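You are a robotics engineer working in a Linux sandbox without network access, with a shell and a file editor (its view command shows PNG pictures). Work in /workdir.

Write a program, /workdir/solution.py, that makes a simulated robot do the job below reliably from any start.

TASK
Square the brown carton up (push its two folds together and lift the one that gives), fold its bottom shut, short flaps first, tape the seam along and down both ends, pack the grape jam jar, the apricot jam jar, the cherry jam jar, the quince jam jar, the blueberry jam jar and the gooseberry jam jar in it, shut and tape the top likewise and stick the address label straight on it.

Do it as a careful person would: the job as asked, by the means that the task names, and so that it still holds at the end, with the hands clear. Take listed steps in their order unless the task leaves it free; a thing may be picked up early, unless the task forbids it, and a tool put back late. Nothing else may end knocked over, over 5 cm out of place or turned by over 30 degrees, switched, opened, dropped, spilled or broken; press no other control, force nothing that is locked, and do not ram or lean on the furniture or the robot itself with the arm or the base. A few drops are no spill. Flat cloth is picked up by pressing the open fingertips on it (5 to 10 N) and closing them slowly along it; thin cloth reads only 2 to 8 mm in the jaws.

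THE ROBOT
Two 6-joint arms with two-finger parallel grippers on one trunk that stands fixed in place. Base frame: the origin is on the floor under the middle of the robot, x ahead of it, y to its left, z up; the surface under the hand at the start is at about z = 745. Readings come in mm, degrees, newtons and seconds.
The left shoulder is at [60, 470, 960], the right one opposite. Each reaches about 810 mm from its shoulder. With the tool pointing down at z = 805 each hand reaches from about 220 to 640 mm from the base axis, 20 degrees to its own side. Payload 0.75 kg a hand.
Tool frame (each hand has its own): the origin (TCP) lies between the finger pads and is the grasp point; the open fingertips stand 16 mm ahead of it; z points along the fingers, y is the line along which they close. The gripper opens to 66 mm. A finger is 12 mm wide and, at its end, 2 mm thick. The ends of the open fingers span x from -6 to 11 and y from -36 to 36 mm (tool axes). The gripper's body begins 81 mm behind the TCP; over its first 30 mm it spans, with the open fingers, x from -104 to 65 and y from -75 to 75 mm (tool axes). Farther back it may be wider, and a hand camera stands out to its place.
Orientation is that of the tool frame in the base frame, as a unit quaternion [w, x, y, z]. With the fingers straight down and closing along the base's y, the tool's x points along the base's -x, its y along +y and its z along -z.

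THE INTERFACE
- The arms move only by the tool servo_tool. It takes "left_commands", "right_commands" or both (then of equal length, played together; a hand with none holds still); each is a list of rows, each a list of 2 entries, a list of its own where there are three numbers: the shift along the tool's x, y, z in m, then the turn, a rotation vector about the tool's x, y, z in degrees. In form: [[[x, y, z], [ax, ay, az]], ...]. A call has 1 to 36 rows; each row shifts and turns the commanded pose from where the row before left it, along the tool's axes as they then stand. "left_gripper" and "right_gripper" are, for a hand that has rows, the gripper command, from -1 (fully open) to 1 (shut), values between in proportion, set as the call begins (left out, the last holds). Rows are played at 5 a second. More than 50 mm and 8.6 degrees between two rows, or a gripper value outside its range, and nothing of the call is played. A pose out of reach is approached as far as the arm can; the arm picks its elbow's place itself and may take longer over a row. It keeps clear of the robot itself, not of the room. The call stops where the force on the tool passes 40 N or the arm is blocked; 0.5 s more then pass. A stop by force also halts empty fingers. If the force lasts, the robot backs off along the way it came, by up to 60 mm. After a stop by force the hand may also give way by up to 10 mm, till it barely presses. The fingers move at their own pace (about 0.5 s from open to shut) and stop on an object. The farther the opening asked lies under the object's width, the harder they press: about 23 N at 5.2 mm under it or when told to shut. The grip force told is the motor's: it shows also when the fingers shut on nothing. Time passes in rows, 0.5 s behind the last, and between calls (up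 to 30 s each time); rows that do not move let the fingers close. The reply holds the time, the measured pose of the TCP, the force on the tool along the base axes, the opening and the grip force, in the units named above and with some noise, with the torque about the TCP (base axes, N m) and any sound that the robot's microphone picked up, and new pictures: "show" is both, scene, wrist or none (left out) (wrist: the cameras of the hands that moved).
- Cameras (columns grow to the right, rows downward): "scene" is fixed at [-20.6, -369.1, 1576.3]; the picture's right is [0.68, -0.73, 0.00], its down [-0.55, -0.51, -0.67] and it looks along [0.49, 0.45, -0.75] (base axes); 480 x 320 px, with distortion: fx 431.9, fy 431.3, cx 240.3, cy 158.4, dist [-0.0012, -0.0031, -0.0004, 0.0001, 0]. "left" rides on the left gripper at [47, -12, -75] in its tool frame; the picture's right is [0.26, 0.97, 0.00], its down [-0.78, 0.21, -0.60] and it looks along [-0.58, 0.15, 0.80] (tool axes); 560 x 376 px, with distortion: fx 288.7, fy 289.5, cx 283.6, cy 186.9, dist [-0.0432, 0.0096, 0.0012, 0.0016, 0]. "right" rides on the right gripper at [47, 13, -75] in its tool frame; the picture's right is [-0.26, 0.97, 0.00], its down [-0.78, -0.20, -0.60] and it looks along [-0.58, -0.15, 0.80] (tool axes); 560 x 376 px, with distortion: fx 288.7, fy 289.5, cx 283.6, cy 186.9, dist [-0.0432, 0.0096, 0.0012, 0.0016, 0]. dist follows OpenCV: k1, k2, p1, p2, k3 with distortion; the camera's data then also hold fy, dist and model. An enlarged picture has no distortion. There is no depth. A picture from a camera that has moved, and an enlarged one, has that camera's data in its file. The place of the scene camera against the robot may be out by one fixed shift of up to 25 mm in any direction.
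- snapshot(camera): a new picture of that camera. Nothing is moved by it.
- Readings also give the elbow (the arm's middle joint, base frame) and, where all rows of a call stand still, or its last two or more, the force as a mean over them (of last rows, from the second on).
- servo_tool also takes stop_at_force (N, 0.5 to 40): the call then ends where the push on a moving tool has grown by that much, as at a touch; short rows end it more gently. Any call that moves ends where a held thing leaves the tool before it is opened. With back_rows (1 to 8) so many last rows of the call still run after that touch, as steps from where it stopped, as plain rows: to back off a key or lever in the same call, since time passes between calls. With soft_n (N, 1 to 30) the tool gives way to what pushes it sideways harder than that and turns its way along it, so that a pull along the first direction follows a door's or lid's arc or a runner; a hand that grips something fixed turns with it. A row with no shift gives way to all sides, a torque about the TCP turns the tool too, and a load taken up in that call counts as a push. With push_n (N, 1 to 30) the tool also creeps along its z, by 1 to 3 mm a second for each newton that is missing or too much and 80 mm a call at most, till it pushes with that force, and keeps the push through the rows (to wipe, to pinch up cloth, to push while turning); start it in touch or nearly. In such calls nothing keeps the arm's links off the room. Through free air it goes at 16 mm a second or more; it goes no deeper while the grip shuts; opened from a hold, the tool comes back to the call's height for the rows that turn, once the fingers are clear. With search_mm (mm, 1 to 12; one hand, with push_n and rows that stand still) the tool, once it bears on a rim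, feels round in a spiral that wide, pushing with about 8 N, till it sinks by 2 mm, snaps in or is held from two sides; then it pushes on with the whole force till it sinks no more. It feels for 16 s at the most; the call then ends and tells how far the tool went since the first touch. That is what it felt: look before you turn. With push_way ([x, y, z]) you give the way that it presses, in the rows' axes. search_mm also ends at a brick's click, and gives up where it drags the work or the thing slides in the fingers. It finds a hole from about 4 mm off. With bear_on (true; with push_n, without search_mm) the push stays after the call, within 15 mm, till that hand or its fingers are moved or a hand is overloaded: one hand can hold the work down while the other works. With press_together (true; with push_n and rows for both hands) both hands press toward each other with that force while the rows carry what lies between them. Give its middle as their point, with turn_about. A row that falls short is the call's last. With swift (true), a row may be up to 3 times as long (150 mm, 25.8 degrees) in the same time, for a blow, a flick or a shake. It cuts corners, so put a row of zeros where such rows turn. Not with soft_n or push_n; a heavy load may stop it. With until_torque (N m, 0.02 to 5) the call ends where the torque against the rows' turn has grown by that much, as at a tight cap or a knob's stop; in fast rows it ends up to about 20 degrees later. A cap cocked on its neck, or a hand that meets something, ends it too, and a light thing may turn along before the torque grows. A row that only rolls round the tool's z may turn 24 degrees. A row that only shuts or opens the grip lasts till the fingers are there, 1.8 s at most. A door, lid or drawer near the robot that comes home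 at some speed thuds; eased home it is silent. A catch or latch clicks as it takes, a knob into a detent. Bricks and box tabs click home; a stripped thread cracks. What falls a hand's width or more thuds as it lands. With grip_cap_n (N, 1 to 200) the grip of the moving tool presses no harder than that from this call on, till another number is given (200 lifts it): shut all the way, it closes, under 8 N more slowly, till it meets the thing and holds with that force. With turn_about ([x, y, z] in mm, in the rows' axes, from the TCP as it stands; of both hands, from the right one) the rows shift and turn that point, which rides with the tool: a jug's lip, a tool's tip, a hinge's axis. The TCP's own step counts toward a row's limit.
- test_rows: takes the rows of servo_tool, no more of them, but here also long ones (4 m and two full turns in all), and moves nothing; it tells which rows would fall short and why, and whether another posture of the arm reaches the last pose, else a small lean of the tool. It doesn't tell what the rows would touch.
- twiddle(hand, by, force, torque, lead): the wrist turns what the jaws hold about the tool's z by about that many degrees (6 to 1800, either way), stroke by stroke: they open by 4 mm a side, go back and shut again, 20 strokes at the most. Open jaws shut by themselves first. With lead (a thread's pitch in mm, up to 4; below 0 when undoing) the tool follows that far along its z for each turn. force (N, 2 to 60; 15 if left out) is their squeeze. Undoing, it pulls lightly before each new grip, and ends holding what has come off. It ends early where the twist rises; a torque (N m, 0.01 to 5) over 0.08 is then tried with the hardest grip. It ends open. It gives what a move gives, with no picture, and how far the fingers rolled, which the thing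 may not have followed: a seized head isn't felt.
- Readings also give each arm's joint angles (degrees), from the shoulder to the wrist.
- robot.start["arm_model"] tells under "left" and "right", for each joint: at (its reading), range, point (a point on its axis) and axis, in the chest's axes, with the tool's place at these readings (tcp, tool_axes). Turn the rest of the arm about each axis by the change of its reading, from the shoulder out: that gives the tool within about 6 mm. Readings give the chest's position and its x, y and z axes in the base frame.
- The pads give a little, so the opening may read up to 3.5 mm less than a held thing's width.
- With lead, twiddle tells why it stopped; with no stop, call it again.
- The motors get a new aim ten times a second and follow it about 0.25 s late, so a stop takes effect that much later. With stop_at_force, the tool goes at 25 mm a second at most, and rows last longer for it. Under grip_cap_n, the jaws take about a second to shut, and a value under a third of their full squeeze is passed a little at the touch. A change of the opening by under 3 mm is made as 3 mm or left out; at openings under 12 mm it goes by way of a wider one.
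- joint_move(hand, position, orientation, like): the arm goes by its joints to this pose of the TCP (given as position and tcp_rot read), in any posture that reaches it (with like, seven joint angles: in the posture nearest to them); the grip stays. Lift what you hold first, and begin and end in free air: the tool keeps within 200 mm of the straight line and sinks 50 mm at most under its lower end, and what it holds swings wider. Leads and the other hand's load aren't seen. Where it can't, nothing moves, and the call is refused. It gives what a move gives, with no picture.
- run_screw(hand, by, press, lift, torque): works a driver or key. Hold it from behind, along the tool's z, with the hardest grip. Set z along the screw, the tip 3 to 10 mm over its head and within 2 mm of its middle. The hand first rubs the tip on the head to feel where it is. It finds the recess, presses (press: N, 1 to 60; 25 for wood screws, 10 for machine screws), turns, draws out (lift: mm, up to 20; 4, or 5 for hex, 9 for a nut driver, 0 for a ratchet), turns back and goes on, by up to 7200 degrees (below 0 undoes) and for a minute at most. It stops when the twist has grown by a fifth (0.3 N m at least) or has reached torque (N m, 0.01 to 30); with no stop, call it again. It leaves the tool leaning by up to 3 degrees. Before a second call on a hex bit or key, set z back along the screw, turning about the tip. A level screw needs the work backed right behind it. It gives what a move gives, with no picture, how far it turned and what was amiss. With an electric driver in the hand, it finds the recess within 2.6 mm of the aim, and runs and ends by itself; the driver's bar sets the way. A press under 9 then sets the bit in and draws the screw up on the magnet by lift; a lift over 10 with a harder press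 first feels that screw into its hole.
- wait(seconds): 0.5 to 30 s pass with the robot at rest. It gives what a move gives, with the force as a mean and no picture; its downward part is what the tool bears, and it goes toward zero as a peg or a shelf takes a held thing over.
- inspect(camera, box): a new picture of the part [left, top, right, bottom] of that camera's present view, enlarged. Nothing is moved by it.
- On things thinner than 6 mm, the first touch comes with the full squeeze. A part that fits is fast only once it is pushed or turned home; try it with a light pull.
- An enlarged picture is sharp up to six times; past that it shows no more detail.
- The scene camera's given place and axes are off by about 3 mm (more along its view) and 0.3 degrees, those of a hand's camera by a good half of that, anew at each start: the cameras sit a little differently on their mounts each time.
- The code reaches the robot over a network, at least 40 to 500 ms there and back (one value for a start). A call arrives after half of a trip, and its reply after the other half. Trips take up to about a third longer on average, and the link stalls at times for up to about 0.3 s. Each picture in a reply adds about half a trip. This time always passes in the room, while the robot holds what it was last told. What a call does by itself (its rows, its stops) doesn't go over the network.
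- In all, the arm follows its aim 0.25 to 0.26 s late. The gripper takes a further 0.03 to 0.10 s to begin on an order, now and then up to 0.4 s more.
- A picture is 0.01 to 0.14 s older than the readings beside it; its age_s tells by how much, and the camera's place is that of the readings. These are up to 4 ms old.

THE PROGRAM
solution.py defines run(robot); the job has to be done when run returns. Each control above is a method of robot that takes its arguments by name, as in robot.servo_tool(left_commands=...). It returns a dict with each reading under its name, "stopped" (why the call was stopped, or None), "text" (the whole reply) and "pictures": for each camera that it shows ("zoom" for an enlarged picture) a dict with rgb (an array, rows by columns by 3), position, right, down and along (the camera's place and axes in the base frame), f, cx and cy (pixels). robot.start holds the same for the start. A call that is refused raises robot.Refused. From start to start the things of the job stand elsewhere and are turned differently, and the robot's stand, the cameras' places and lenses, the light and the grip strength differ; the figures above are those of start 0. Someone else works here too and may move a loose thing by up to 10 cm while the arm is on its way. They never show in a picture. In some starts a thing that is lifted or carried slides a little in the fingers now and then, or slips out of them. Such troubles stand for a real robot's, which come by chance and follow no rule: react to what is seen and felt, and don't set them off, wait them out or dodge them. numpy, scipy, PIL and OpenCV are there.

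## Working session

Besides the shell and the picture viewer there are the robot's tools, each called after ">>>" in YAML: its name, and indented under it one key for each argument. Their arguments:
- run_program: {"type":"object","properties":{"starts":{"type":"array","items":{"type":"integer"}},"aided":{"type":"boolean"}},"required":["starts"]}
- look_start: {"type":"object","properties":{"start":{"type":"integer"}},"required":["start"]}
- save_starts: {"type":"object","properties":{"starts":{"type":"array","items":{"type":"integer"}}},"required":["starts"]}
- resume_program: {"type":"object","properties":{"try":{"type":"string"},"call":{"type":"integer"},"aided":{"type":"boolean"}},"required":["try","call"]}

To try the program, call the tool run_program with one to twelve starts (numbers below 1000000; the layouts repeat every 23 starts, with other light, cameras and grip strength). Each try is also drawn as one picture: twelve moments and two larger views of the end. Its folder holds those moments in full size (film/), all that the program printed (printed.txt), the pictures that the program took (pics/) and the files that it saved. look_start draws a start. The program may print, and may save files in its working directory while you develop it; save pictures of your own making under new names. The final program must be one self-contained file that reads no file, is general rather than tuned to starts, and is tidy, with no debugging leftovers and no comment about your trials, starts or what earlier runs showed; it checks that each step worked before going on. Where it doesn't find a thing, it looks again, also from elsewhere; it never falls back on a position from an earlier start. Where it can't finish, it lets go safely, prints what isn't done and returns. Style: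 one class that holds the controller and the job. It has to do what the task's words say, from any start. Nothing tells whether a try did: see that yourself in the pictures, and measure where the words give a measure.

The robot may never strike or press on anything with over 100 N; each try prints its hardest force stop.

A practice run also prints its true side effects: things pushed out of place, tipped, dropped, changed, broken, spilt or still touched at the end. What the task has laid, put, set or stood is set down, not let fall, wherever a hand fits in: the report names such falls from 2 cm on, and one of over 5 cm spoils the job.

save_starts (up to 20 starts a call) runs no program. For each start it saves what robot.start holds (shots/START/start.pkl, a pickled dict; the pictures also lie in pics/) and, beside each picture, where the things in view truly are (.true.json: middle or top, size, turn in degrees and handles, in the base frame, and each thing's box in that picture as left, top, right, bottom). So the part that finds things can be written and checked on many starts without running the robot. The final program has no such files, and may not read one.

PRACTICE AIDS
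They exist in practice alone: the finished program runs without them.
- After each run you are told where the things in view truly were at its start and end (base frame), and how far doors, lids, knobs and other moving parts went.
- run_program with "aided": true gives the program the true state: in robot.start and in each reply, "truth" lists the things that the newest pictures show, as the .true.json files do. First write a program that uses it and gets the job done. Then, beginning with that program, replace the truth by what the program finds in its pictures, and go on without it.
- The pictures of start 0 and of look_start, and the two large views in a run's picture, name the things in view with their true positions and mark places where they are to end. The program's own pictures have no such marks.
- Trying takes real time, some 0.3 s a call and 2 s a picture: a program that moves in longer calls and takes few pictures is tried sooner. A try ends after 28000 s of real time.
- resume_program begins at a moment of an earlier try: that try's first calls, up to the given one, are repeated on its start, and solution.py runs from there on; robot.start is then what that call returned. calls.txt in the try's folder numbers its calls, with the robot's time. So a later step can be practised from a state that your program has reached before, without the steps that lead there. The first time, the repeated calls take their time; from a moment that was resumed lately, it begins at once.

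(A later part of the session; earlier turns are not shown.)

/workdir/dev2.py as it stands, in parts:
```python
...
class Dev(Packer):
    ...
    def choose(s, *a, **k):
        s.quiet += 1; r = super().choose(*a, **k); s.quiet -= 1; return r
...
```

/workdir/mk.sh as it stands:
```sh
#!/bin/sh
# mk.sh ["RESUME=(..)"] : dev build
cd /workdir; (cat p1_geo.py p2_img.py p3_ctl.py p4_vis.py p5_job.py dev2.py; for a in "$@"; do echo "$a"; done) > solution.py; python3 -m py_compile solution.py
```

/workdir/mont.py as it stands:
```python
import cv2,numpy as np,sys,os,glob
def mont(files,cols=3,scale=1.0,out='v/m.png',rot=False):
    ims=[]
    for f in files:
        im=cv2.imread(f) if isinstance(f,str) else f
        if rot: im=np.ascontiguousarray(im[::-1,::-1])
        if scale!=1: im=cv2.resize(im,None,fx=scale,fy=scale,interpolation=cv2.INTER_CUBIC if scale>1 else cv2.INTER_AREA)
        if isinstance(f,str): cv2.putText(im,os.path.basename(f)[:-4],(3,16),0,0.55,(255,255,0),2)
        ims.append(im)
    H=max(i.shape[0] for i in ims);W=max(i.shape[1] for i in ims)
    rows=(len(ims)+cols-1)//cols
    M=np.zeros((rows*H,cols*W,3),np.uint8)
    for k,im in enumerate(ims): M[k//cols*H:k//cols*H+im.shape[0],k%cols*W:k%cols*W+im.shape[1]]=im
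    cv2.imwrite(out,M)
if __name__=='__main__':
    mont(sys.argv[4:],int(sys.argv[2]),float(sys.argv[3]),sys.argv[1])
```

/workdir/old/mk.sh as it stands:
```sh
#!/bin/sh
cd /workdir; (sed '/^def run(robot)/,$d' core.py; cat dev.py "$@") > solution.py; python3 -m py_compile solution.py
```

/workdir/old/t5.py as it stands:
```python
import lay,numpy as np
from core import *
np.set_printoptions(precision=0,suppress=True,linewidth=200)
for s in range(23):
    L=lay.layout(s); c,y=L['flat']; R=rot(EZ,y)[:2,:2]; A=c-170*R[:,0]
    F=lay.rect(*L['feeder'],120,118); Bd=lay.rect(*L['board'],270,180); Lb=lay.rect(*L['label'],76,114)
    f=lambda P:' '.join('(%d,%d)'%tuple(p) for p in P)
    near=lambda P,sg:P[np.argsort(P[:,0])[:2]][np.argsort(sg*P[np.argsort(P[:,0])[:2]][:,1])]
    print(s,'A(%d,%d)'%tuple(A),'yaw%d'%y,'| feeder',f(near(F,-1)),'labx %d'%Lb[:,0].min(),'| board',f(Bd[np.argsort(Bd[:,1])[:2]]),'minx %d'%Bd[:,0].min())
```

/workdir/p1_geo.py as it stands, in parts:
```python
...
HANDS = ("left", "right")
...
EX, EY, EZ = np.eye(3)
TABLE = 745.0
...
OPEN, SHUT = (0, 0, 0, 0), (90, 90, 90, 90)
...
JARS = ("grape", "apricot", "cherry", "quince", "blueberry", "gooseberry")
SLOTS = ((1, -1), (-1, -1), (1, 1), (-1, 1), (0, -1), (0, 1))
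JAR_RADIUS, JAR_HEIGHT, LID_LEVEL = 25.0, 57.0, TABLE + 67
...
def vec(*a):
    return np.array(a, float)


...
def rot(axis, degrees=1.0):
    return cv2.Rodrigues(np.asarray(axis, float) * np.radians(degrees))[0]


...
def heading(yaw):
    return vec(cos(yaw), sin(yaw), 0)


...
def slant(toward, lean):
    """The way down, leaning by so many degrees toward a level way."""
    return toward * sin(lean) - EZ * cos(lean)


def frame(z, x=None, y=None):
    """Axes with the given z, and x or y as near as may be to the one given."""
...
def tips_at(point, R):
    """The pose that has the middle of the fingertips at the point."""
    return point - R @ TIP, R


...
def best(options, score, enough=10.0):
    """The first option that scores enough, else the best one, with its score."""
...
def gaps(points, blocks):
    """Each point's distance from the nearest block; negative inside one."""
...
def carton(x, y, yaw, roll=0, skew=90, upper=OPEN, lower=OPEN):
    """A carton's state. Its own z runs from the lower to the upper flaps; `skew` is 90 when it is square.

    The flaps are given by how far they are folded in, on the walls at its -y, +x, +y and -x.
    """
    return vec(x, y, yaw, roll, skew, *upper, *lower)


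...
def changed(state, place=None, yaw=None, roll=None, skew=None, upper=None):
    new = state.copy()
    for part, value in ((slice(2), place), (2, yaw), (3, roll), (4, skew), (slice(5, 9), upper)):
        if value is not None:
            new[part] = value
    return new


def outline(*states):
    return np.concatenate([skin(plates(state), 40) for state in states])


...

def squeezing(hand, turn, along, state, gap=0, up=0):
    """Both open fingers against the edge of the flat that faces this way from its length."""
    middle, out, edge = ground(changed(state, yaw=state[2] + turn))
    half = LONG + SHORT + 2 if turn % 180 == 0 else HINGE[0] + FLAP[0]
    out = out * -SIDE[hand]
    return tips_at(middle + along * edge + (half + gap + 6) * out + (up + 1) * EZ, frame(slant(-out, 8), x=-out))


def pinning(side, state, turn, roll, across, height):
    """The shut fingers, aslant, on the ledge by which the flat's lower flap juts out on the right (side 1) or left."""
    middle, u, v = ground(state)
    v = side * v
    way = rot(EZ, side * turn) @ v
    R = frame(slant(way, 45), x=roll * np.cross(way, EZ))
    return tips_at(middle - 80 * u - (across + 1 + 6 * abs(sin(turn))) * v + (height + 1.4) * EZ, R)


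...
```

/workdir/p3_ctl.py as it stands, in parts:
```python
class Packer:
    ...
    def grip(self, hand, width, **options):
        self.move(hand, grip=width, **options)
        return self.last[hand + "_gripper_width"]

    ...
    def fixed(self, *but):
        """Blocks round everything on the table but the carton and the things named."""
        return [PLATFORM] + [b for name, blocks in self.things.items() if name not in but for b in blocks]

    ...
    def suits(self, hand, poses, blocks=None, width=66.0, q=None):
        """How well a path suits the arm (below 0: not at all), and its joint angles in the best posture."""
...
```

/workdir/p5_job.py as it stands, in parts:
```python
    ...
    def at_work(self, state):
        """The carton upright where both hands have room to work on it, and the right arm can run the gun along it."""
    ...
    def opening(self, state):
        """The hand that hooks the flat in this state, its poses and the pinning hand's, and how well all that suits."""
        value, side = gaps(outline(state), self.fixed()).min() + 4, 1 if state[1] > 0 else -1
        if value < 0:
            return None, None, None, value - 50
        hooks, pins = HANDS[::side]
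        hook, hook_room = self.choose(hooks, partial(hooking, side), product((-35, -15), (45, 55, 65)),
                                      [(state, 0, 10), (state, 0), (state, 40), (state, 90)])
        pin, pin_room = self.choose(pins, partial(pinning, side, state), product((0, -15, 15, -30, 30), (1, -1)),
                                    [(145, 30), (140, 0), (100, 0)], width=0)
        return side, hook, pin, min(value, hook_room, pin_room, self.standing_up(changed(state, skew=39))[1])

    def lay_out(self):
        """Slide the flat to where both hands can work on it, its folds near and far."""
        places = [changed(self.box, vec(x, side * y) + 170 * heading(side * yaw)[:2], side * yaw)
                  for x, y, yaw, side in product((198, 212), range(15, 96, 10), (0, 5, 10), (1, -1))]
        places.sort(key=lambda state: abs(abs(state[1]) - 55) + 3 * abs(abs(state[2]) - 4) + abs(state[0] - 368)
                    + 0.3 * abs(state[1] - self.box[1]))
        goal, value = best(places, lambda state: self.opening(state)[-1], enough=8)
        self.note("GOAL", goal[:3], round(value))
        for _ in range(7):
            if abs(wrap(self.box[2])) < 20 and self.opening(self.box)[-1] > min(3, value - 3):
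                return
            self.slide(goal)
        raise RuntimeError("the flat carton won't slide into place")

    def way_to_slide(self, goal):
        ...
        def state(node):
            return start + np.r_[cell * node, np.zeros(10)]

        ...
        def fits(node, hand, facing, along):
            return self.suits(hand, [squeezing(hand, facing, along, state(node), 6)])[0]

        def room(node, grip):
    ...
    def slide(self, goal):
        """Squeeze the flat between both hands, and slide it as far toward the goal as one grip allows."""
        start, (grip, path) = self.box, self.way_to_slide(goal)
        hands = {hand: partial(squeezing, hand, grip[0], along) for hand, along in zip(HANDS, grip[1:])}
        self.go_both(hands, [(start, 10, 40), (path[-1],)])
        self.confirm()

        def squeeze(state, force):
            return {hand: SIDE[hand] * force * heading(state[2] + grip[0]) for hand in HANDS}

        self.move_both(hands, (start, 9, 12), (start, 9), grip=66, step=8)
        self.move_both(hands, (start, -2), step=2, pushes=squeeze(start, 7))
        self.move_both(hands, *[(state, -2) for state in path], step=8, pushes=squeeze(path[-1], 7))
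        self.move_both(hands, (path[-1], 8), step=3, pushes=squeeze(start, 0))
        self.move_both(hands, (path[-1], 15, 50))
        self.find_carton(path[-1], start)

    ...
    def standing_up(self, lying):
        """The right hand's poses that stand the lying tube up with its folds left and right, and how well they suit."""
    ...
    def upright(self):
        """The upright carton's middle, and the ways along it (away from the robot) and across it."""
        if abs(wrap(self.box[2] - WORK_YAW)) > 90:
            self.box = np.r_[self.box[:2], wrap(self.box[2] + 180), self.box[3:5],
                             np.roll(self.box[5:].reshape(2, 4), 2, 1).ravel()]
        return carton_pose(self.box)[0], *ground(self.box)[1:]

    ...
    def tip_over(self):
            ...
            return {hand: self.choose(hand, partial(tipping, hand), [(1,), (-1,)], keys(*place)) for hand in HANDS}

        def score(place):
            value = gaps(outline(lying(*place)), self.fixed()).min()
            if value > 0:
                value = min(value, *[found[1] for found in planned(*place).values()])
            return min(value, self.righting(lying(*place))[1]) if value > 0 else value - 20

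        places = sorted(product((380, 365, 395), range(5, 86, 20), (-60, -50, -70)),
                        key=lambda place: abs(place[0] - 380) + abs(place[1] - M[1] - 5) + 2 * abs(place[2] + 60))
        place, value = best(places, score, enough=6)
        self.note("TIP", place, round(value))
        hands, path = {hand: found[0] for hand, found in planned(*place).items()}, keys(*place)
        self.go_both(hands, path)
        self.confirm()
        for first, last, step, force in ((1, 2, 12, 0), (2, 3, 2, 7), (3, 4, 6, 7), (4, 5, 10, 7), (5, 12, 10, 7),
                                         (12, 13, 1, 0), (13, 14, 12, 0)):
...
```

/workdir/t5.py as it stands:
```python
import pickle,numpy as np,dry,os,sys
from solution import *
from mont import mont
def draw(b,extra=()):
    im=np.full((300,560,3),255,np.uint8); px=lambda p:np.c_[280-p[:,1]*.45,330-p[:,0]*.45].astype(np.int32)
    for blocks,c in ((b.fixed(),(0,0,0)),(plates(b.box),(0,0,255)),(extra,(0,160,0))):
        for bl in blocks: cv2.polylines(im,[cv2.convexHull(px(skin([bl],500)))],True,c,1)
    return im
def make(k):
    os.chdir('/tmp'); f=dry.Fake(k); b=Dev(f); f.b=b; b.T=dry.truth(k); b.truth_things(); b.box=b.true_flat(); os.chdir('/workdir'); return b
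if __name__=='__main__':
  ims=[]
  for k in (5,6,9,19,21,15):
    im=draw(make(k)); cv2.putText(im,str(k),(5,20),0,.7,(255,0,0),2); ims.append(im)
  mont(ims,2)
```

```bash
cd /workdir && cat > t6.py <<'EOF'
from t5 import *
for k in (5,21,15):
  b=make(k)
  for x in (198,212,226):
   for y in (-95,-80,-65,-50,-35,-20):
    o=[]
    for yaw in (-10,-5,0,5,10):
        st=changed(b.box,vec(x,y)+170*heading(yaw)[:2],yaw); side=-1
        v=gaps(outline(st),b.fixed()).min()+4
        if v<0: o.append('-'); continue
        hooks,pins=HANDS[::side]
        hr=b.choose(hooks, partial(hooking, side), product((-35, -15), (45, 55, 65)),[(st, 0, 10), (st, 0), (st, 40), (st, 90)])[1]
        pr=b.choose(pins, partial(pinning, side, st), product((0, -15, 15, -30, 30), (1, -1)),[(145, 30), (140, 0), (100, 0)], width=0)[1]
        o.append('%d:%d/%d/%d/%d'%(yaw,v,hr,pr,b.standing_up(changed(st, skew=39))[1]))
    if x<220 or k==5: print(k,x,y,*o)
EOF
python3 t6.py
```

```text
5 198 -95 - - 0:10/-9/-11/-3 5:9/-10/-17/-4 10:9/-7/-21/-4
5 198 -80 - -5:11/-11/-13/8 0:14/-11/-15/-2 5:12/-7/-20/-4 10:12/-10/-19/-4
5 198 -65 -10:6/-12/-8/12 -5:22/-12/-20/8 0:17/-9/-15/0 5:15/-4/-21/-2 10:15/-13/-18/-2
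5 198 -50 -10:18/-9/-12/13 -5:25/-9/-18/11 0:20/-6/-17/4 5:18/-7/-21/0 10:18/-21/-20/2
5 198 -35 -10:25/-6/-16/14 -5:23/-6/-19/11 0:19/-3/-19/9 5:18/-9/-19/4 10:10/-999/-17/5
5 198 -20 -10:16/-3/-19/18 -5:8/-3/-21/13 0:8/-4/-18/12 5:4/-15/-20/9 -
5 212 -95 - - - - -
5 212 -80 - -5:8/-12/-13/-1 0:1/-12/-17/-4 - -
5 212 -65 -10:8/-12/-5/11 -5:9/-12/-12/0 0:4/-11/-19/-3 5:2/-12/-16/-4 10:2/-25/-19/-2
5 212 -50 -10:19/-12/-11/14 -5:12/-12/-13/2 0:7/-9/-20/-1 5:5/-11/-18/-2 10:5/-999/-17/0
5 212 -35 -10:22/-12/-17/15 -5:15/-12/-17/8 0:10/-10/-20/1 5:8/-18/-18/0 10:8/-999/-16/4
5 212 -20 -10:14/-12/-16/13 -5:13/-12/-18/14 0:6/-11/-18/7 5:4/-29/-23/8 10:0/-999/-18/8
5 226 -95 - - - - -
5 226 -80 - - - - -
5 226 -65 -10:4/-12/-3/0 - - - -
5 226 -50 -10:7/-12/-4/2 - - - -
5 226 -35 -10:9/-12/-14/8 -5:2/-12/-20/0 - - -
5 226 -20 -10:6/-12/-19/14 -5:5/-12/-18/5 0:0/-14/-16/0 - -
21 198 -95 - - - 5:17/-4/0/19 10:23/-2/0/14
21 198 -80 - - 0:10/0/0/37 5:26/0/0/17 10:8/-7/0/15
21 198 -65 - -5:1/-1/1/50 0:25/-1/0/37 5:21/0/0/19 -
21 198 -50 - -5:16/1/0/52 0:30/3/0/38 5:6/-3/0/20 -
21 198 -35 -10:3/3/0/34 -5:26/2/0/51 0:17/4/0/40 - -
21 198 -20 -10:18/6/0/29 -5:15/6/0/49 0:2/0/0/41 - -
21 212 -95 - - - 5:13/-5/0/20 10:23/-10/0/6
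21 212 -80 - - 0:11/-3/8/23 5:28/-6/0/18 10:8/-16/0/8
21 212 -65 - -5:3/-8/0/42 0:25/-2/8/23 5:21/-6/0/10 -
21 212 -50 - -5:18/0/0/43 0:32/-2/8/24 5:6/-11/0/11 -
21 212 -35 -10:5/-4/0/39 -5:28/0/0/45 0:17/-1/8/26 - -
21 212 -20 -10:20/0/0/35 -5:13/1/0/46 0:2/-6/8/27 - -
15 198 -95 -10:25/18/2/32 -5:26/15/3/14 0:30/13/3/12 5:26/7/3/11 10:25/-2/-2/11
15 198 -80 -10:25/15/2/35 -5:26/15/0/20 0:30/10/-2/14 5:26/4/-3/11 10:19/-7/-3/12
15 198 -65 -10:25/15/-3/33 -5:26/15/0/27 0:30/11/-2/23 5:26/0/-3/14 10:10/-13/-4/21
15 198 -50 -10:25/15/-3/32 -5:26/13/0/31 0:30/7/-2/18 5:13/-3/-3/23 10:1/-21/-4/12
15 198 -35 -10:25/15/-4/30 -5:26/10/0/29 0:17/4/-2/25 - -
15 198 -20 -10:25/15/-12/29 -5:20/11/-3/26 0:3/0/-3/22 - -
15 212 -95 -10:28/13/-2/18 -5:33/15/5/14 0:39/11/1/12 5:33/2/0/10 10:28/-10/-1/8
15 212 -80 -10:28/12/-5/23 -5:33/14/-1/10 0:39/9/0/12 5:33/-1/0/11 10:24/-16/-1/11
15 212 -65 -10:28/15/-8/29 -5:33/11/-3/15 0:39/6/0/13 5:26/-6/0/12 10:9/-25/-3/18
15 212 -50 -10:28/15/-8/31 -5:33/13/-3/20 0:31/2/0/16 5:12/-11/0/21 -
15 212 -35 -10:28/15/-13/30 -5:33/10/-7/27 0:17/-1/0/12 5:2/-18/0/13 -
15 212 -20 -10:28/12/-17/27 -5:19/7/-12/24 0:7/-6/-4/21 5:0/-29/-1/17 -
```

```bash
cd /workdir && python3 - <<'EOF'
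s=open('p1_geo.py').read()
s=s.replace('''def pinning(side, state, turn, roll, across, height):''','''def pinning(side, state, lean, turn, roll, across, height):''')
s=s.replace('''    R = frame(slant(way, 45), x=roll * np.cross(way, EZ))
    return tips_at(middle - 80''','''    R = frame(slant(way, lean), x=roll * np.cross(way, EZ))
    return tips_at(middle - 80''')
s=s.replace('''def squeezing(hand, turn, along, state, gap=0, up=0):''','''def squeezing(hand, turn, along, roll, state, gap=0, up=0):''')
s=s.replace("frame(slant(-out, 8), x=-out))","frame(slant(-out, 8), x=roll * out))")
open('p1_geo.py','w').write(s)
EOF
./mk.sh; cat > t6.py <<'EOF'
from t5 import *
for k in (5,21):
  b=make(k)
  for x in (198,):
   for y in (-65,-50,-35,-20):
    for yaw in (-15,-10,-5,0):
        st=changed(b.box,vec(x,y)+170*heading(yaw)[:2],yaw); side=-1
        v=gaps(outline(st),b.fixed()).min()+4
        if v<0: continue
        hooks,pins=HANDS[::side]
        h,hr=b.choose(hooks, partial(hooking, side), product((-35, -15,5,25), (45, 55, 65,75)),[(st, 0, 10), (st, 0), (st, 40), (st, 90)])
        o=[]
        for lean in (45,35,25):
          p,pr=b.choose(pins, partial(pinning, side, st), product((lean,),(0, -15, 15, -30, 30,45,-45), (1, -1)),[(145, 30), (140, 0), (100, 0)], width=0); o.append((round(pr),p.args[-2:]))
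        print(k,x,y,yaw,round(v),round(hr),h.args[-2:],*o,round(b.standing_up(changed(st, skew=39))[1]))
EOF
python3 t6.py
```

```text
5 198 -65 -10 7 -11 (25, 65) (-4, (45, -1)) (12, (45, -1)) (11, (45, 1)) 12
5 198 -65 -5 22 -12 (-35, 45) (-5, (45, 1)) (-4, (45, 1)) (0, (45, 1)) 8
5 198 -65 0 18 -9 (-35, 45) (-15, (0, -1)) (-15, (0, -1)) (-7, (-45, 1)) 1
5 198 -50 -10 19 -9 (-35, 45) (-4, (45, -1)) (2, (45, -1)) (5, (45, 1)) 13
5 198 -50 -5 25 -9 (-35, 45) (-13, (45, 1)) (-9, (45, 1)) (-10, (-45, 1)) 12
5 198 -50 0 21 -6 (-35, 45) (-18, (0, -1)) (-15, (0, -1)) (-12, (0, 1)) 4
5 198 -35 -15 8 -8 (-35, 55) (-1, (45, -1)) (13, (45, -1)) (11, (45, -1)) 14
5 198 -35 -10 26 -6 (-35, 45) (-7, (45, -1)) (-5, (45, -1)) (-1, (45, 1)) 15
5 198 -35 -5 23 -6 (-35, 45) (-17, (45, 1)) (-17, (-45, 1)) (-10, (-45, 1)) 11
5 198 -35 0 19 -3 (-35, 45) (-19, (-15, 1)) (-13, (-15, -1)) (-10, (-15, 1)) 10
5 198 -20 -15 19 -2 (-35, 45) (-5, (45, -1)) (-2, (45, -1)) (4, (45, -1)) 9
5 198 -20 -10 17 -3 (-35, 45) (-19, (0, -1)) (-12, (45, 1)) (-6, (45, 1)) 19
5 198 -20 -5 9 -3 (-35, 45) (-20, (45, -1)) (-17, (-30, 1)) (-12, (30, 1)) 13
5 198 -20 0 9 -4 (-15, 45) (-18, (-15, 1)) (-17, (-15, 1)) (-14, (-30, 1)) 12
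21 198 -65 -5 2 5 (25, 75) (2, (-30, 1)) (15, (0, 1)) (18, (0, 1)) 50
21 198 -65 0 25 -1 (-35, 55) (-1, (0, 1)) (16, (0, 1)) (22, (0, 1)) 37
21 198 -50 -5 17 1 (-15, 65) (0, (-30, 1)) (15, (0, 1)) (18, (0, 1)) 52
21 198 -50 0 30 3 (-35, 45) (-1, (0, 1)) (16, (0, 1)) (21, (0, 1)) 39
21 198 -35 -10 4 11 (25, 75) (7, (-45, 1)) (9, (-15, 1)) (10, (-15, 1)) 34
21 198 -35 -5 27 3 (-35, 55) (0, (-30, 1)) (14, (0, 1)) (17, (0, 1)) 52
21 198 -35 0 17 4 (-15, 45) (-1, (0, 1)) (16, (0, 1)) (21, (0, 1)) 40
21 198 -20 -10 19 6 (-15, 65) (7, (-45, 1)) (9, (-15, 1)) (10, (-15, 1)) 29
21 198 -20 -5 15 7 (-35, 45) (0, (-30, 1)) (14, (0, 1)) (17, (0, 1)) 49
21 198 -20 0 2 0 (-15, 45) (-1, (0, 1)) (16, (0, 1)) (20, (0, 1)) 42
```

```bash
cd /workdir && python3 - <<'EOF'
s=open('p5_job.py').read()
s=s.replace('''partial(pinning, side, state), product((0, -15, 15, -30, 30), (1, -1)),
                                    [(145, 30), (140, 0), (100, 0)], width=0)''','''partial(pinning, side, state),
                                    product((45, 35), (0, -15, 15, -30, 30, 45), (1, -1)),
                                    [(145, 30), (140, 0), (100, 0)], width=0)''')
s=s.replace("range(15, 96, 10), (0, 5, 10), (1, -1))]","range(15, 96, 10), (0, 5, 10, 15), (1, -1))]")
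s=s.replace('''            return self.suits(hand, [squeezing(hand, facing, along, state(node), 6)])[0]
''','''            return best((-1, 1), lambda roll: self.suits(hand, [squeezing(hand, facing, along, roll, state(node), 6)])[0])[1]
''')
s=s.replace('''        hands = {hand: partial(squeezing, hand, grip[0], along) for hand, along in zip(HANDS, grip[1:])}
        self.go_both''','''        for count in range(len(path), 0, -1):
            path = path[:count]
            found = [self.choose(hand, partial(squeezing, hand, grip[0], along), [(-1,), (1,)],
                                 [(state, 6) for state in (start, *path)]) for hand, along in zip(HANDS, grip[1:])]
            if min(value for _, value in found) > -6:
                break
        hands = {hand: maker for hand, (maker, _) in zip(HANDS, found)}
        self.go_both''')
open('p5_job.py','w').write(s)
EOF
./mk.sh; time timeout 570 python3 dry.py 2>&1 | cut -c1-200 | grep -v ' ok '; for k in 5 6 9 19 21; do echo "$k: $(grep -hE 'GOAL|WAY' /tmp/dry/$k/log.txt | cut -c1-220)"; done; grep -hE "PLAN|START|TURN|TIP|LABEL" /tmp/dry/{0,5,21}/log.txt
```

```text
5 FAIL packing the gooseberry jam jar: RuntimeError("the left hand can't reach its place") pack:1486/go:816 calls 279 28s
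5: GOAL [362.2 -69.  -15. ] -5
WAY 67 1 [([367.0, -74.0, -11.0], (90, 66, 66))]
6: GOAL [367.4  59.8   5. ] 10
WAY 85 15 [([372.0, 58.0, 2.0], (90, 32, -2))]
9: GOAL [367.4  49.8   5. ] 10
WAY 543 23 [([380.0, 57.0, -54.0], (180, -2, -2)), ([366.0, 43.0, 2.0], (90, -2, -36))]
WAY 74 8 [([366.0, 43.0, 2.0], (90, -2, -2))]
19: GOAL [367.4  49.8   5. ] 10
WAY 2124 27 [([399.0, 31.0, 57.0], (0, -2, 32)), ([371.0, 45.0, 9.0], (90, 32, 66))]
WAY 133 11 [([371.0, 45.0, 9.0], (90, 32, 66))]
21: GOAL [367.4 -39.8  -5. ] 8
WAY 273 20 [([367.0, -35.0, -5.0], (90, 134, 100))]
TURN right [335.   10.  144.5] [35, 2, -40, 0, 0, 1] 42
START ('right', 0, -10, 1) 1
START ('right', 0, 10, -1) 1
TIP (380, 5, -60) 11
  PLAN left spread_flaps -4 [3, -30, 1]
START ('right', 0, -10, 1) 1
START ('left', 0, -20, -1) 1
LABEL (30, 1) 11
TURN left [340. -15. 142.] [35, 2, 40, 15, 0, -1] 39
START ('right', 0, 0, 1) 5
START ('right', 0, 10, -1) 1
TIP (380, 5, -60) 11
  PLAN left spread_flaps 2 [3, -30, -1]
TURN right [325.   10.  144.5] [35, 2, -40, 0, 0, 1] 14
START ('right', 0, -10, 1) 1
START ('right', 0, 10, -1) 1
TIP (365, 5, -50) -24
  PLAN left spread_flaps -6 [3, -30, 1]
START ('right', 0, 0, 1) 5
START ('left', 0, -20, -1) 1
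LABEL (30, 1) 11
real	2m20.248s
user	4m29.941s
sys	0m0.264s
```

```bash
cd /workdir && sed -i 's/places = sorted(product((380, 365, 395), range(5, 86, 20), (-60, -50, -70)),/places = sorted(product((380, 365, 395, 350), range(-55, 86, 20), (-60, -50, -70, -80)),/' p5_job.py && cat > t6.py <<'EOF'
from t5 import *
for k in range(23):
  b=make(k); b.box=b.at_work(carton(0,0,0,lower=SHUT)); o=[]
  for name,(along,across) in zip(JARS,SLOTS):
        others = b.fixed(name)
        def slot(height):
            M, u, v = b.upright()
            R = rot(u, 10 * across) @ rot(v, -11 * along) @ frame(-EZ, x=-across * v)
            place = M + min(62 * along, np.interp(height, (105, 170), (62, 0))) * u + 31 * across * v
            return tips_at(vec(*place[:2], TABLE + (7.5 if along else 3.5) + JAR_HEIGHT - 14 + height), R)
        def jar(turn, height):
            return tips_at(vec(*b.jars[name], LID_LEVEL - 14 + height), rot(EZ, turn) @ slot(0)[1])
        def poses(turn):
            return [jar(turn, 45), jar(turn, 0), jar(turn, 170), slot(170), slot(105), slot(0)]
        turn, val = best(sorted(range(-170, 181, 10), key=abs), lambda turn: b.suits("left", poses(turn), others)[0], 6)
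        o.append('%d:%d'%(turn,val)+('' if val>3 else str(b.jars[name])+str(b.suits('left',poses(turn),[])[0]))); b.things.pop(name)
  print(k,*o)
EOF
./mk.sh; python3 t6.py; python3 dry.py 21; grep -hE "TIP|righting" /tmp/dry/21/log.txt | tail -3
```

```text
0 0:21 0:21 0:13 0:11 0:26 0:33
1 -10:7 0:31 0:8 0:31 0:8 0:33
2 0:24 0:19 0:23 0:28 0:26 0:33
3 0:14 0:28 0:8 0:22 -20:6 -50:9
4 0:8 0:32 0:15 0:28 0:14 0:33
5 -10:-1[246. 241.]-1.03781315323522 0:19 0:-6[329. 269.]-6.74435116199345 0:19 0:-3[412. 297.]-3.6034857459837895 0:-11[441. 212.]-11.72771307234359
6 0:6 0:18 10:10 0:15 0:34 0:33
7 0:22 0:7 0:25 0:12 40:8 0:20
8 0:12 0:25 0:23 0:31 0:16 0:33
9 0:17 0:9 0:17 0:6 0:34 0:33
10 0:22 0:8 0:25 0:13 0:34 0:33
11 0:6 0:18 0:14 0:26 0:27 0:33
12 0:9 0:32 10:8 0:31 0:16 0:33
13 0:16 0:7 0:17 0:6 60:8 -40:7
14 0:6 0:32 0:6 0:31 0:12 0:33
15 0:18 0:32 0:21 0:31 0:11 0:33
16 0:11 0:31 0:17 0:23 0:18 0:23
17 60:0[643. 285.]0.9857839863054778 130:12 0:8 0:22 0:23 0:33
18 10:10 0:32 0:13 0:30 0:12 0:30
19 0:8 0:11 0:15 0:27 0:14 0:33
20 0:14 0:18 0:8 0:22 0:23 0:33
21 0:23 0:8 0:23 -20:12 10:14 -90:-3[557. 146.]-3.9074847914328075
22 0:12 0:32 0:6 0:30 0:19 0:33
21 ok calls 424 21s
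righting ('left', -30, 30, 1) 18
TIP (380, -35, -60) 18
righting ('left', -30, 30, 1) 18
```

```bash
cd /workdir && sed -i 's/place = M + min(62 \* along, np.interp(height, (105, 170), (62, 0))) \* u/place = M + np.interp(height, (105, 170), (62 * along, 31 * along - 31)) * u/' p5_job.py && ./mk.sh && python3 dry.py 5 0
```

```text
5 FAIL sticking the label on: RuntimeError('the left hand has no room') stick_label:1536/plan:1634 calls 394 30s
0 ok calls 421 12s
```

>>> run_program:
  starts: [3,9,21,0]
  aided: true

```text
start 3: the program ran to its end; ended at 1288 s after 701 calls; force stops 0; side effects: none; picture: runs/115_start3/film.png
truly, at the start (base frame, mm): grape jam jar middle [409.0, 277.0, 783.0], turned 100.0 degrees; brown carton inside top [331.0, -66.0, 818.0], turned -17.0 degrees; apricot jam jar middle [407.0, 367.0, 783.0], turned 78.0 degrees; cherry jam jar middle [321.0, 275.0, 783.0], turned 112.0 degrees; quince jam jar middle [319.0, 365.0, 783.0], turned 87.0 degrees; blueberry jam jar middle [233.0, 273.0, 783.0], turned 92.0 degrees; gooseberry jam jar middle [231.0, 363.0, 783.0], turned 104.0 degrees; address label middle [484.0, -313.0, 820.0], turned -103.0 degrees; brown carton left wall middle [314.0, -17.0, 753.0], turned to 2.0 degrees (shut 90.0, open 0.0); brown carton left bottom flap middle [291.0, -93.0, 753.0], turned to 0.0 degrees (shut 90.0, open 0.0); brown carton left top flap middle [337.0, 60.0, 753.0], turned to 0.0 degrees (shut 90.0, open 0.0); brown carton front bottom flap middle [319.0, -106.0, 747.0], turned to 0.0 degrees (shut 90.0, open 0.0); brown carton front top flap middle [367.0, 54.0, 747.0], turned to 0.0 degrees (shut 90.0, open 0.0); brown carton back wall middle [477.0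, -66.0, 756.0], turned to 178.0 degrees (shut 90.0, open 0.0); brown carton back bottom flap middle [453.0, -147.0, 756.0], turned to 0.0 degrees (shut 90.0, open 0.0); brown carton back top flap middle [501.0, 14.0, 756.0], turned to 0.0 degrees (shut 90.0, open 0.0)
truly, at the end (base frame, mm): brown carton middle [285.0, -55.0, 795.0], turned 145.0 degrees; address label middle [306.0, -18.0, 845.0], turned -128.0 degrees; jam jar board middle [320.0, 320.0, 750.0], turned 92.0 degrees; brown carton right top flap middle [273.0, 41.0, 839.0], turned to 89.9 degrees (shut 90.0, open 0.0); brown carton front top flap middle [306.0, -25.0, 843.0], turned to 90.2 degrees (shut 90.0, open 0.0); brown carton back top flap middle [349.0, 32.0, 843.0], turned to 90.2 degrees (shut 90.0, open 0.0); brown carton left top flap middle [382.0, -34.0, 839.0], turned to 89.9 degrees (shut 90.0, open 0.0); label feeder middle [510.0, -318.0, 782.0], turned -103.0 degrees; brown carton right wall middle [244.0, 62.0, 795.0], turned to 90.8 degrees (shut 90.0, open 0.0); brown carton back wall middle [370.0, 61.0, 795.0], turned to 89.2 degrees (shut 90.0, open 0.0); brown carton left wall middle [410.0, -55.0, 795.0], turned to 90.8 degrees (shut 90.0, open 0.0); red tape gun middle [418.0, -524.0, 774.0], turned -4.0 degrees
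truly, parts that move: brown carton left wall turns from 90 (shut) to 0 (open) degrees: 2 at the start, 2 to 135 on the way, 90.8 at the end; brown carton left bottom flap turns from 90 (shut) to 0 (open) degrees: 0 at the start, -0.1 to 95.5 on the way, 89.7 at the end; brown carton left top flap turns from 90 (shut) to 0 (open) degrees: 0 at the start, -52.3 to 92.9 on the way, 89.9 at the end; brown carton front bottom flap turns from 90 (shut) to 0 (open) degrees: 0 at the start, -2.2 to 90.3 on the way, 90 at the end; brown carton front top flap turns from 90 (shut) to 0 (open) degrees: 0 at the start, -0.2 to 90.3 on the way, 90.2 at the end; brown carton back wall turns from 90 (shut) to 0 (open) degrees: 178 at the start, 45 to 178 on the way, 89.2 at the end; brown carton back bottom flap turns from 90 (shut) to 0 (open) degrees: 0 at the start, -10.9 to 90.3 on the way, 90 at the end; brown carton back top flap turns from 90 (shut) to 0 (open) degrees: 0 at the start, -23 to 90.3 on the way, 90.2 at the end

start 9: the program ran to its end; ended at 895 s after 485 calls; force stops 0; side effects: none; picture: runs/115_start9/film.png
truly, at the start (base frame, mm): brown carton middle [343.0, 113.0, 747.0], turned -94.0 degrees; grape jam jar middle [406.0, 480.0, 783.0], turned -117.0 degrees; brown carton inside top [301.0, 116.0, 818.0], turned -94.0 degrees; apricot jam jar middle [355.0, 406.0, 783.0], turned -139.0 degrees; cherry jam jar middle [479.0, 430.0, 783.0], turned -105.0 degrees; quince jam jar middle [427.0, 356.0, 783.0], turned -130.0 degrees; blueberry jam jar middle [551.0, 379.0, 783.0], turned -125.0 degrees; gooseberry jam jar middle [499.0, 306.0, 783.0], turned -113.0 degrees; address label middle [457.0, -231.0, 820.0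], turned -81.0 degrees; brown carton back bottom flap middle [249.0, -20.0, 756.0], turned to 0.0 degrees (shut 90.0, open 0.0); brown carton back wall middle [333.0, -26.0, 756.0], turned to 178.0 degrees (shut 90.0, open 0.0); brown carton front bottom flap middle [259.0, 119.0, 747.0], turned to 0.0 degrees (shut 90.0, open 0.0); brown carton left bottom flap middle [266.0, 149.0, 753.0], turned to 0.0 degrees (shut 90.0, open 0.0); brown carton left wall middle [345.0, 143.0, 753.0], turned to 2.0 degrees (shut 90.0, open 0.0); brown carton back top flap middle [416.0, -33.0, 756.0], turned to 0.0 degrees (shut 90.0, open 0.0); brown carton front top flap middle [427.0, 107.0, 747.0], turned to 0.0 degrees (shut 90.0, open 0.0)
truly, at the end (base frame, mm): brown carton middle [385.0, 59.0, 795.0], turned -36.0 degrees; cherry jam jar middle [410.0, -7.0, 781.0], turned -105.0 degrees; quince jam jar middle [413.0, 370.0, 783.0], turned -133.0 degrees; blueberry jam jar middle [551.0, 379.0, 783.0], turned -125.0 degrees; gooseberry jam jar middle [499.0, 306.0, 783.0], turned -113.0 degrees; address label middle [457.0, -231.0, 820.0], turned -81.0 degrees; jam jar board middle [453.0, 393.0, 750.0], turned -125.0 degrees; brown carton front top flap middle [388.0, 63.0, 878.0], turned to -8.0 degrees (shut 90.0, open 0.0); brown carton left top flap middle [246.0, 71.0, 871.0], turned to -25.8 degrees (shut 90.0, open 0.0); brown carton back top flap middle [297.0, -54.0, 879.0], turned to 1.2 degrees (shut 90.0, open 0.0); brown carton right top flap middle [436.0, -66.0, 871.0], turned to -25.3 degrees (shut 90.0, open 0.0); brown carton left wall middle [258.0, 61.0, 795.0], turned to 92.6 degrees (shut 90.0, open 0.0); red tape gun middle [361.0, -432.0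, 774.0], turned 16.0 degrees; label feeder middle [483.0, -227.0, 782.0], turned -81.0 degrees; brown carton back wall middle [297.0, -54.0, 795.0], turned to 87.4 degrees (shut 90.0, open 0.0); brown carton right wall middle [424.0, -57.0, 795.0], turned to 92.6 degrees (shut 90.0, open 0.0)
truly, parts that move: brown carton back bottom flap turns from 90 (shut) to 0 (open) degrees: 0 at the start, -15.7 to 90.3 on the way, 90.2 at the end; brown carton back wall turns from 90 (shut) to 0 (open) degrees: 178 at the start, 45 to 178 on the way, 87.4 at the end; brown carton front bottom flap turns from 90 (shut) to 0 (open) degrees: 0 at the start, -0.2 to 90.3 on the way, 90.1 at the end; brown carton left bottom flap turns from 90 (shut) to 0 (open) degrees: 0 at the start, -1.8 to 90 on the way, 89.8 at the end; brown carton left wall turns from 90 (shut) to 0 (open) degrees: 2 at the start, 2 to 135 on the way, 92.6 at the end; brown carton back top flap turns from 90 (shut) to 0 (open) degrees: 0 at the start, -0.3 to 2.2 on the way, 1.2 at the end; brown carton front top flap turns from 90 (shut) to 0 (open) degrees: 0 at the start, -23.2 to 2.2 on the way, -8 at the end; brown carton left top flap turns from 90 (shut) to 0 (open) degrees: 0 at the start, -54.2 to 0.8 on the way, -25.8 at the end
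EXC packing the quince jam jar stopped in row 5 (left hand): the held thing left the tool; the commanded pose is now the measured one

start 21: the program ran to its end; ended at 85 s after 53 calls; force stops 0; side effects: jam carton front bottom is still touched; jam carton front top is still touched; picture: runs/115_start21/film.png
truly, at the start (base frame, mm): brown carton middle [394.0, -53.0, 747.0], turned 3.0 degrees; grape jam jar middle [380.0, 233.0, 783.0], turned -81.0 degrees; brown carton inside top [397.0, -95.0, 818.0], turned 3.0 degrees; apricot jam jar middle [381.0, 143.0, 783.0], turned -103.0 degrees; cherry jam jar middle [468.0, 234.0, 783.0], turned -69.0 degrees; quince jam jar middle [469.0, 145.0, 783.0], turned -94.0 degrees; blueberry jam jar middle [556.0, 236.0, 783.0], turned -89.0 degrees; gooseberry jam jar middle [557.0, 146.0, 783.0], turned -77.0 degrees; address label middle [468.0, -266.0, 820.0], turned -96.0 degrees; brown carton left wall middle [364.0, -54.0, 753.0], turned to 2.0 degrees (shut 90.0, open 0.0); brown carton left top flap middle [360.0, 25.0, 753.0], turned to 0.0 degrees (shut 90.0, open 0.0); brown carton left bottom flap middle [369.0, -134.0, 753.0], turned to 0.0 degrees (shut 90.0, open 0.0); brown carton front top flap middle [390.0, 31.0, 747.0], turned to 0.0 degrees (shut 90.0, open 0.0); brown carton front bottom flap middle [399.0, -137.0, 747.0], turned to 0.0 degrees (shut 90.0, open 0.0); brown carton back wall middle [534.0, -45.0, 756.0], turned to 178.0 degrees (shut 90.0, open 0.0); brown carton back top flap middle [530.0, 39.0, 756.0], turned to 0.0 degrees (shut 90.0, open 0.0)
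truly, at the end (base frame, mm): brown carton middle [310.0, -34.0, 747.0], turned -5.0 degrees; grape jam jar middle [380.0, 233.0, 783.0], turned -81.0 degrees; brown carton inside top [307.0, -76.0, 819.0], turned -5.0 degrees; apricot jam jar middle [381.0, 143.0, 783.0], turned -103.0 degrees; cherry jam jar middle [468.0, 234.0, 783.0], turned -69.0 degrees; quince jam jar middle [469.0, 145.0, 783.0], turned -94.0 degrees; blueberry jam jar middle [556.0, 236.0, 783.0], turned -89.0 degrees; gooseberry jam jar middle [557.0, 146.0, 783.0], turned -77.0 degrees; address label middle [468.0, -266.0, 820.0], turned -96.0 degrees; brown carton left bottom flap middle [273.0, -111.0, 753.0], turned to 0.0 degrees (shut 90.0, open 0.0); brown carton left top flap middle [288.0, 48.0, 753.0], turned to 0.0 degrees (shut 90.0, open 0.0); brown carton front bottom flap middle [303.0, -118.0, 747.0], turned to 0.0 degrees (shut 90.0, open 0.0); brown carton front top flap middle [318.0, 49.0, 747.0], turned to -0.0 degrees (shut 90.0, open 0.0); brown carton left wall middle [280.0, -31.0, 753.0], turned to 2.0 degrees (shut 90.0, open 0.0); brown carton back bottom flap middle [442.0, -130.0, 756.0], turned to 0.0 degrees (shut 90.0, open 0.0); brown carton back top flap middle [457.0, 37.0, 756.0], turned to 0.0 degrees (shut 90.0, open 0.0)
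truly, parts that move: brown carton left wall turns from 90 (shut) to 0 (open) degrees: 2 at the start, 2 to 2 on the way, 2 at the end; brown carton left top flap turns from 90 (shut) to 0 (open) degrees: 0 at the start, 0 to 0 on the way, 0 at the end; brown carton left bottom flap turns from 90 (shut) to 0 (open) degrees: 0 at the start, 0 to 0 on the way, 0 at the end; brown carton front top flap turns from 90 (shut) to 0 (open) degrees: 0 at the start, 0 to 0 on the way, -0 at the end; brown carton front bottom flap turns from 90 (shut) to 0 (open) degrees: 0 at the start, 0 to 0 on the way, 0 at the end; brown carton back wall turns from 90 (shut) to 0 (open) degrees: 178 at the start, 178 to 178 on the way, 178 at the end; brown carton back top flap turns from 90 (shut) to 0 (open) degrees: 0 at the start, 0 to 0 on the way, 0 at the end; brown carton right top flap turns from 90 (shut) to 0 (open) degrees: -0 at the start, -0 to -0 on the way, -0 at the end
EXC opening the carton the left hand fell short

start 0: the program ran to its end; ended at 788 s after 487 calls; force stops 0; side effects: none; picture: runs/115_start0/film.png
truly, at the start (base frame, mm): brown carton middle [335.0, 33.0, 747.0], turned 10.0 degrees; grape jam jar middle [436.0, 412.0, 783.0], turned -159.0 degrees; brown carton inside top [342.0, -8.0, 818.0], turned 10.0 degrees; apricot jam jar middle [348.0, 392.0, 783.0], turned 179.0 degrees; cherry jam jar middle [455.0, 327.0, 783.0], turned -147.0 degrees; quince jam jar middle [368.0, 306.0, 783.0], turned -172.0 degrees; blueberry jam jar middle [475.0, 241.0, 783.0], turned -167.0 degrees; gooseberry jam jar middle [387.0, 221.0, 783.0], turned -155.0 degrees; address label middle [489.0, -284.0, 820.0], turned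 -91.0 degrees; brown carton left bottom flap middle [319.0, -51.0, 753.0], turned to 0.0 degrees (shut 90.0, open 0.0); brown carton left wall middle [305.0, 28.0, 753.0], turned to 2.0 degrees (shut 90.0, open 0.0); brown carton front bottom flap middle [350.0, -49.0, 747.0], turned to 0.0 degrees (shut 90.0, open 0.0); brown carton left top flap middle [291.0, 107.0, 753.0], turned to 0.0 degrees (shut 90.0, open 0.0); brown carton back bottom flap middle [487.0, -24.0, 756.0], turned to 0.0 degrees (shut 90.0, open 0.0); brown carton back wall middle [472.0, 59.0, 756.0], turned to 178.0 degrees (shut 90.0, open 0.0); brown carton front top flap middle [320.0, 116.0, 747.0], turned to 0.0 degrees (shut 90.0, open 0.0)
truly, at the end (base frame, mm): brown carton middle [282.0, -48.0, 795.0], turned 147.0 degrees; grape jam jar middle [361.0, -49.0, 781.0], turned -156.0 degrees; cherry jam jar middle [392.0, 3.0, 781.0], turned -146.0 degrees; quince jam jar middle [290.0, 72.0, 781.0], turned -169.0 degrees; gooseberry jam jar middle [380.0, 225.0, 783.0], turned -156.0 degrees; address label middle [489.0, -284.0, 820.0], turned -91.0 degrees; jam jar board middle [411.0, 317.0, 750.0], turned -167.0 degrees; brown carton back top flap middle [368.0, 74.0, 878.0], turned to -8.0 degrees (shut 90.0, open 0.0); brown carton back wall middle [365.0, 70.0, 795.0], turned to 87.8 degrees (shut 90.0, open 0.0); brown carton back bottom flap middle [346.0, 40.0, 747.0], turned to 90.1 degrees (shut 90.0, open 0.0); brown carton right wall middle [238.0, 67.0, 795.0], turned to 92.1 degrees (shut 90.0, open 0.0); brown carton right top flap middle [226.0, 76.0, 871.0], turned to -25.1 degrees (shut 90.0, open 0.0); brown carton right bottom flap middle [267.0, 46.0, 751.0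], turned to 89.8 degrees (shut 90.0, open 0.0); brown carton left bottom flap middle [380.0, -24.0, 750.0], turned to 89.8 degrees (shut 90.0, open 0.0); brown carton left wall middle [409.0, -45.0, 795.0], turned to 92.1 degrees (shut 90.0, open 0.0); brown carton left top flap middle [421.0, -53.0, 872.0], turned to -24.2 degrees (shut 90.0, open 0.0)
truly, parts that move: brown carton left bottom flap turns from 90 (shut) to 0 (open) degrees: 0 at the start, 0 to 94.1 on the way, 89.8 at the end; brown carton left wall turns from 90 (shut) to 0 (open) degrees: 2 at the start, 2 to 135 on the way, 92.1 at the end; brown carton front bottom flap turns from 90 (shut) to 0 (open) degrees: 0 at the start, -2.1 to 90.3 on the way, 90.1 at the end; brown carton left top flap turns from 90 (shut) to 0 (open) degrees: 0 at the start, -51.8 to 0.5 on the way, -24.2 at the end; brown carton back bottom flap turns from 90 (shut) to 0 (open) degrees: 0 at the start, -11.4 to 90.3 on the way, 90.1 at the end; brown carton back wall turns from 90 (shut) to 0 (open) degrees: 178 at the start, 45 to 178 on the way, 87.8 at the end; brown carton front top flap turns from 90 (shut) to 0 (open) degrees: 0 at the start, 0 to 1.3 on the way, 1.3 at the end; brown carton back top flap turns from 90 (shut) to 0 (open) degrees: 0 at the start, -23.1 to 2 on the way, -8 at the end
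EXC packing the gooseberry jam jar stopped in row 6 (left hand): the held thing left the tool; the commanded pose is now the measured one
```

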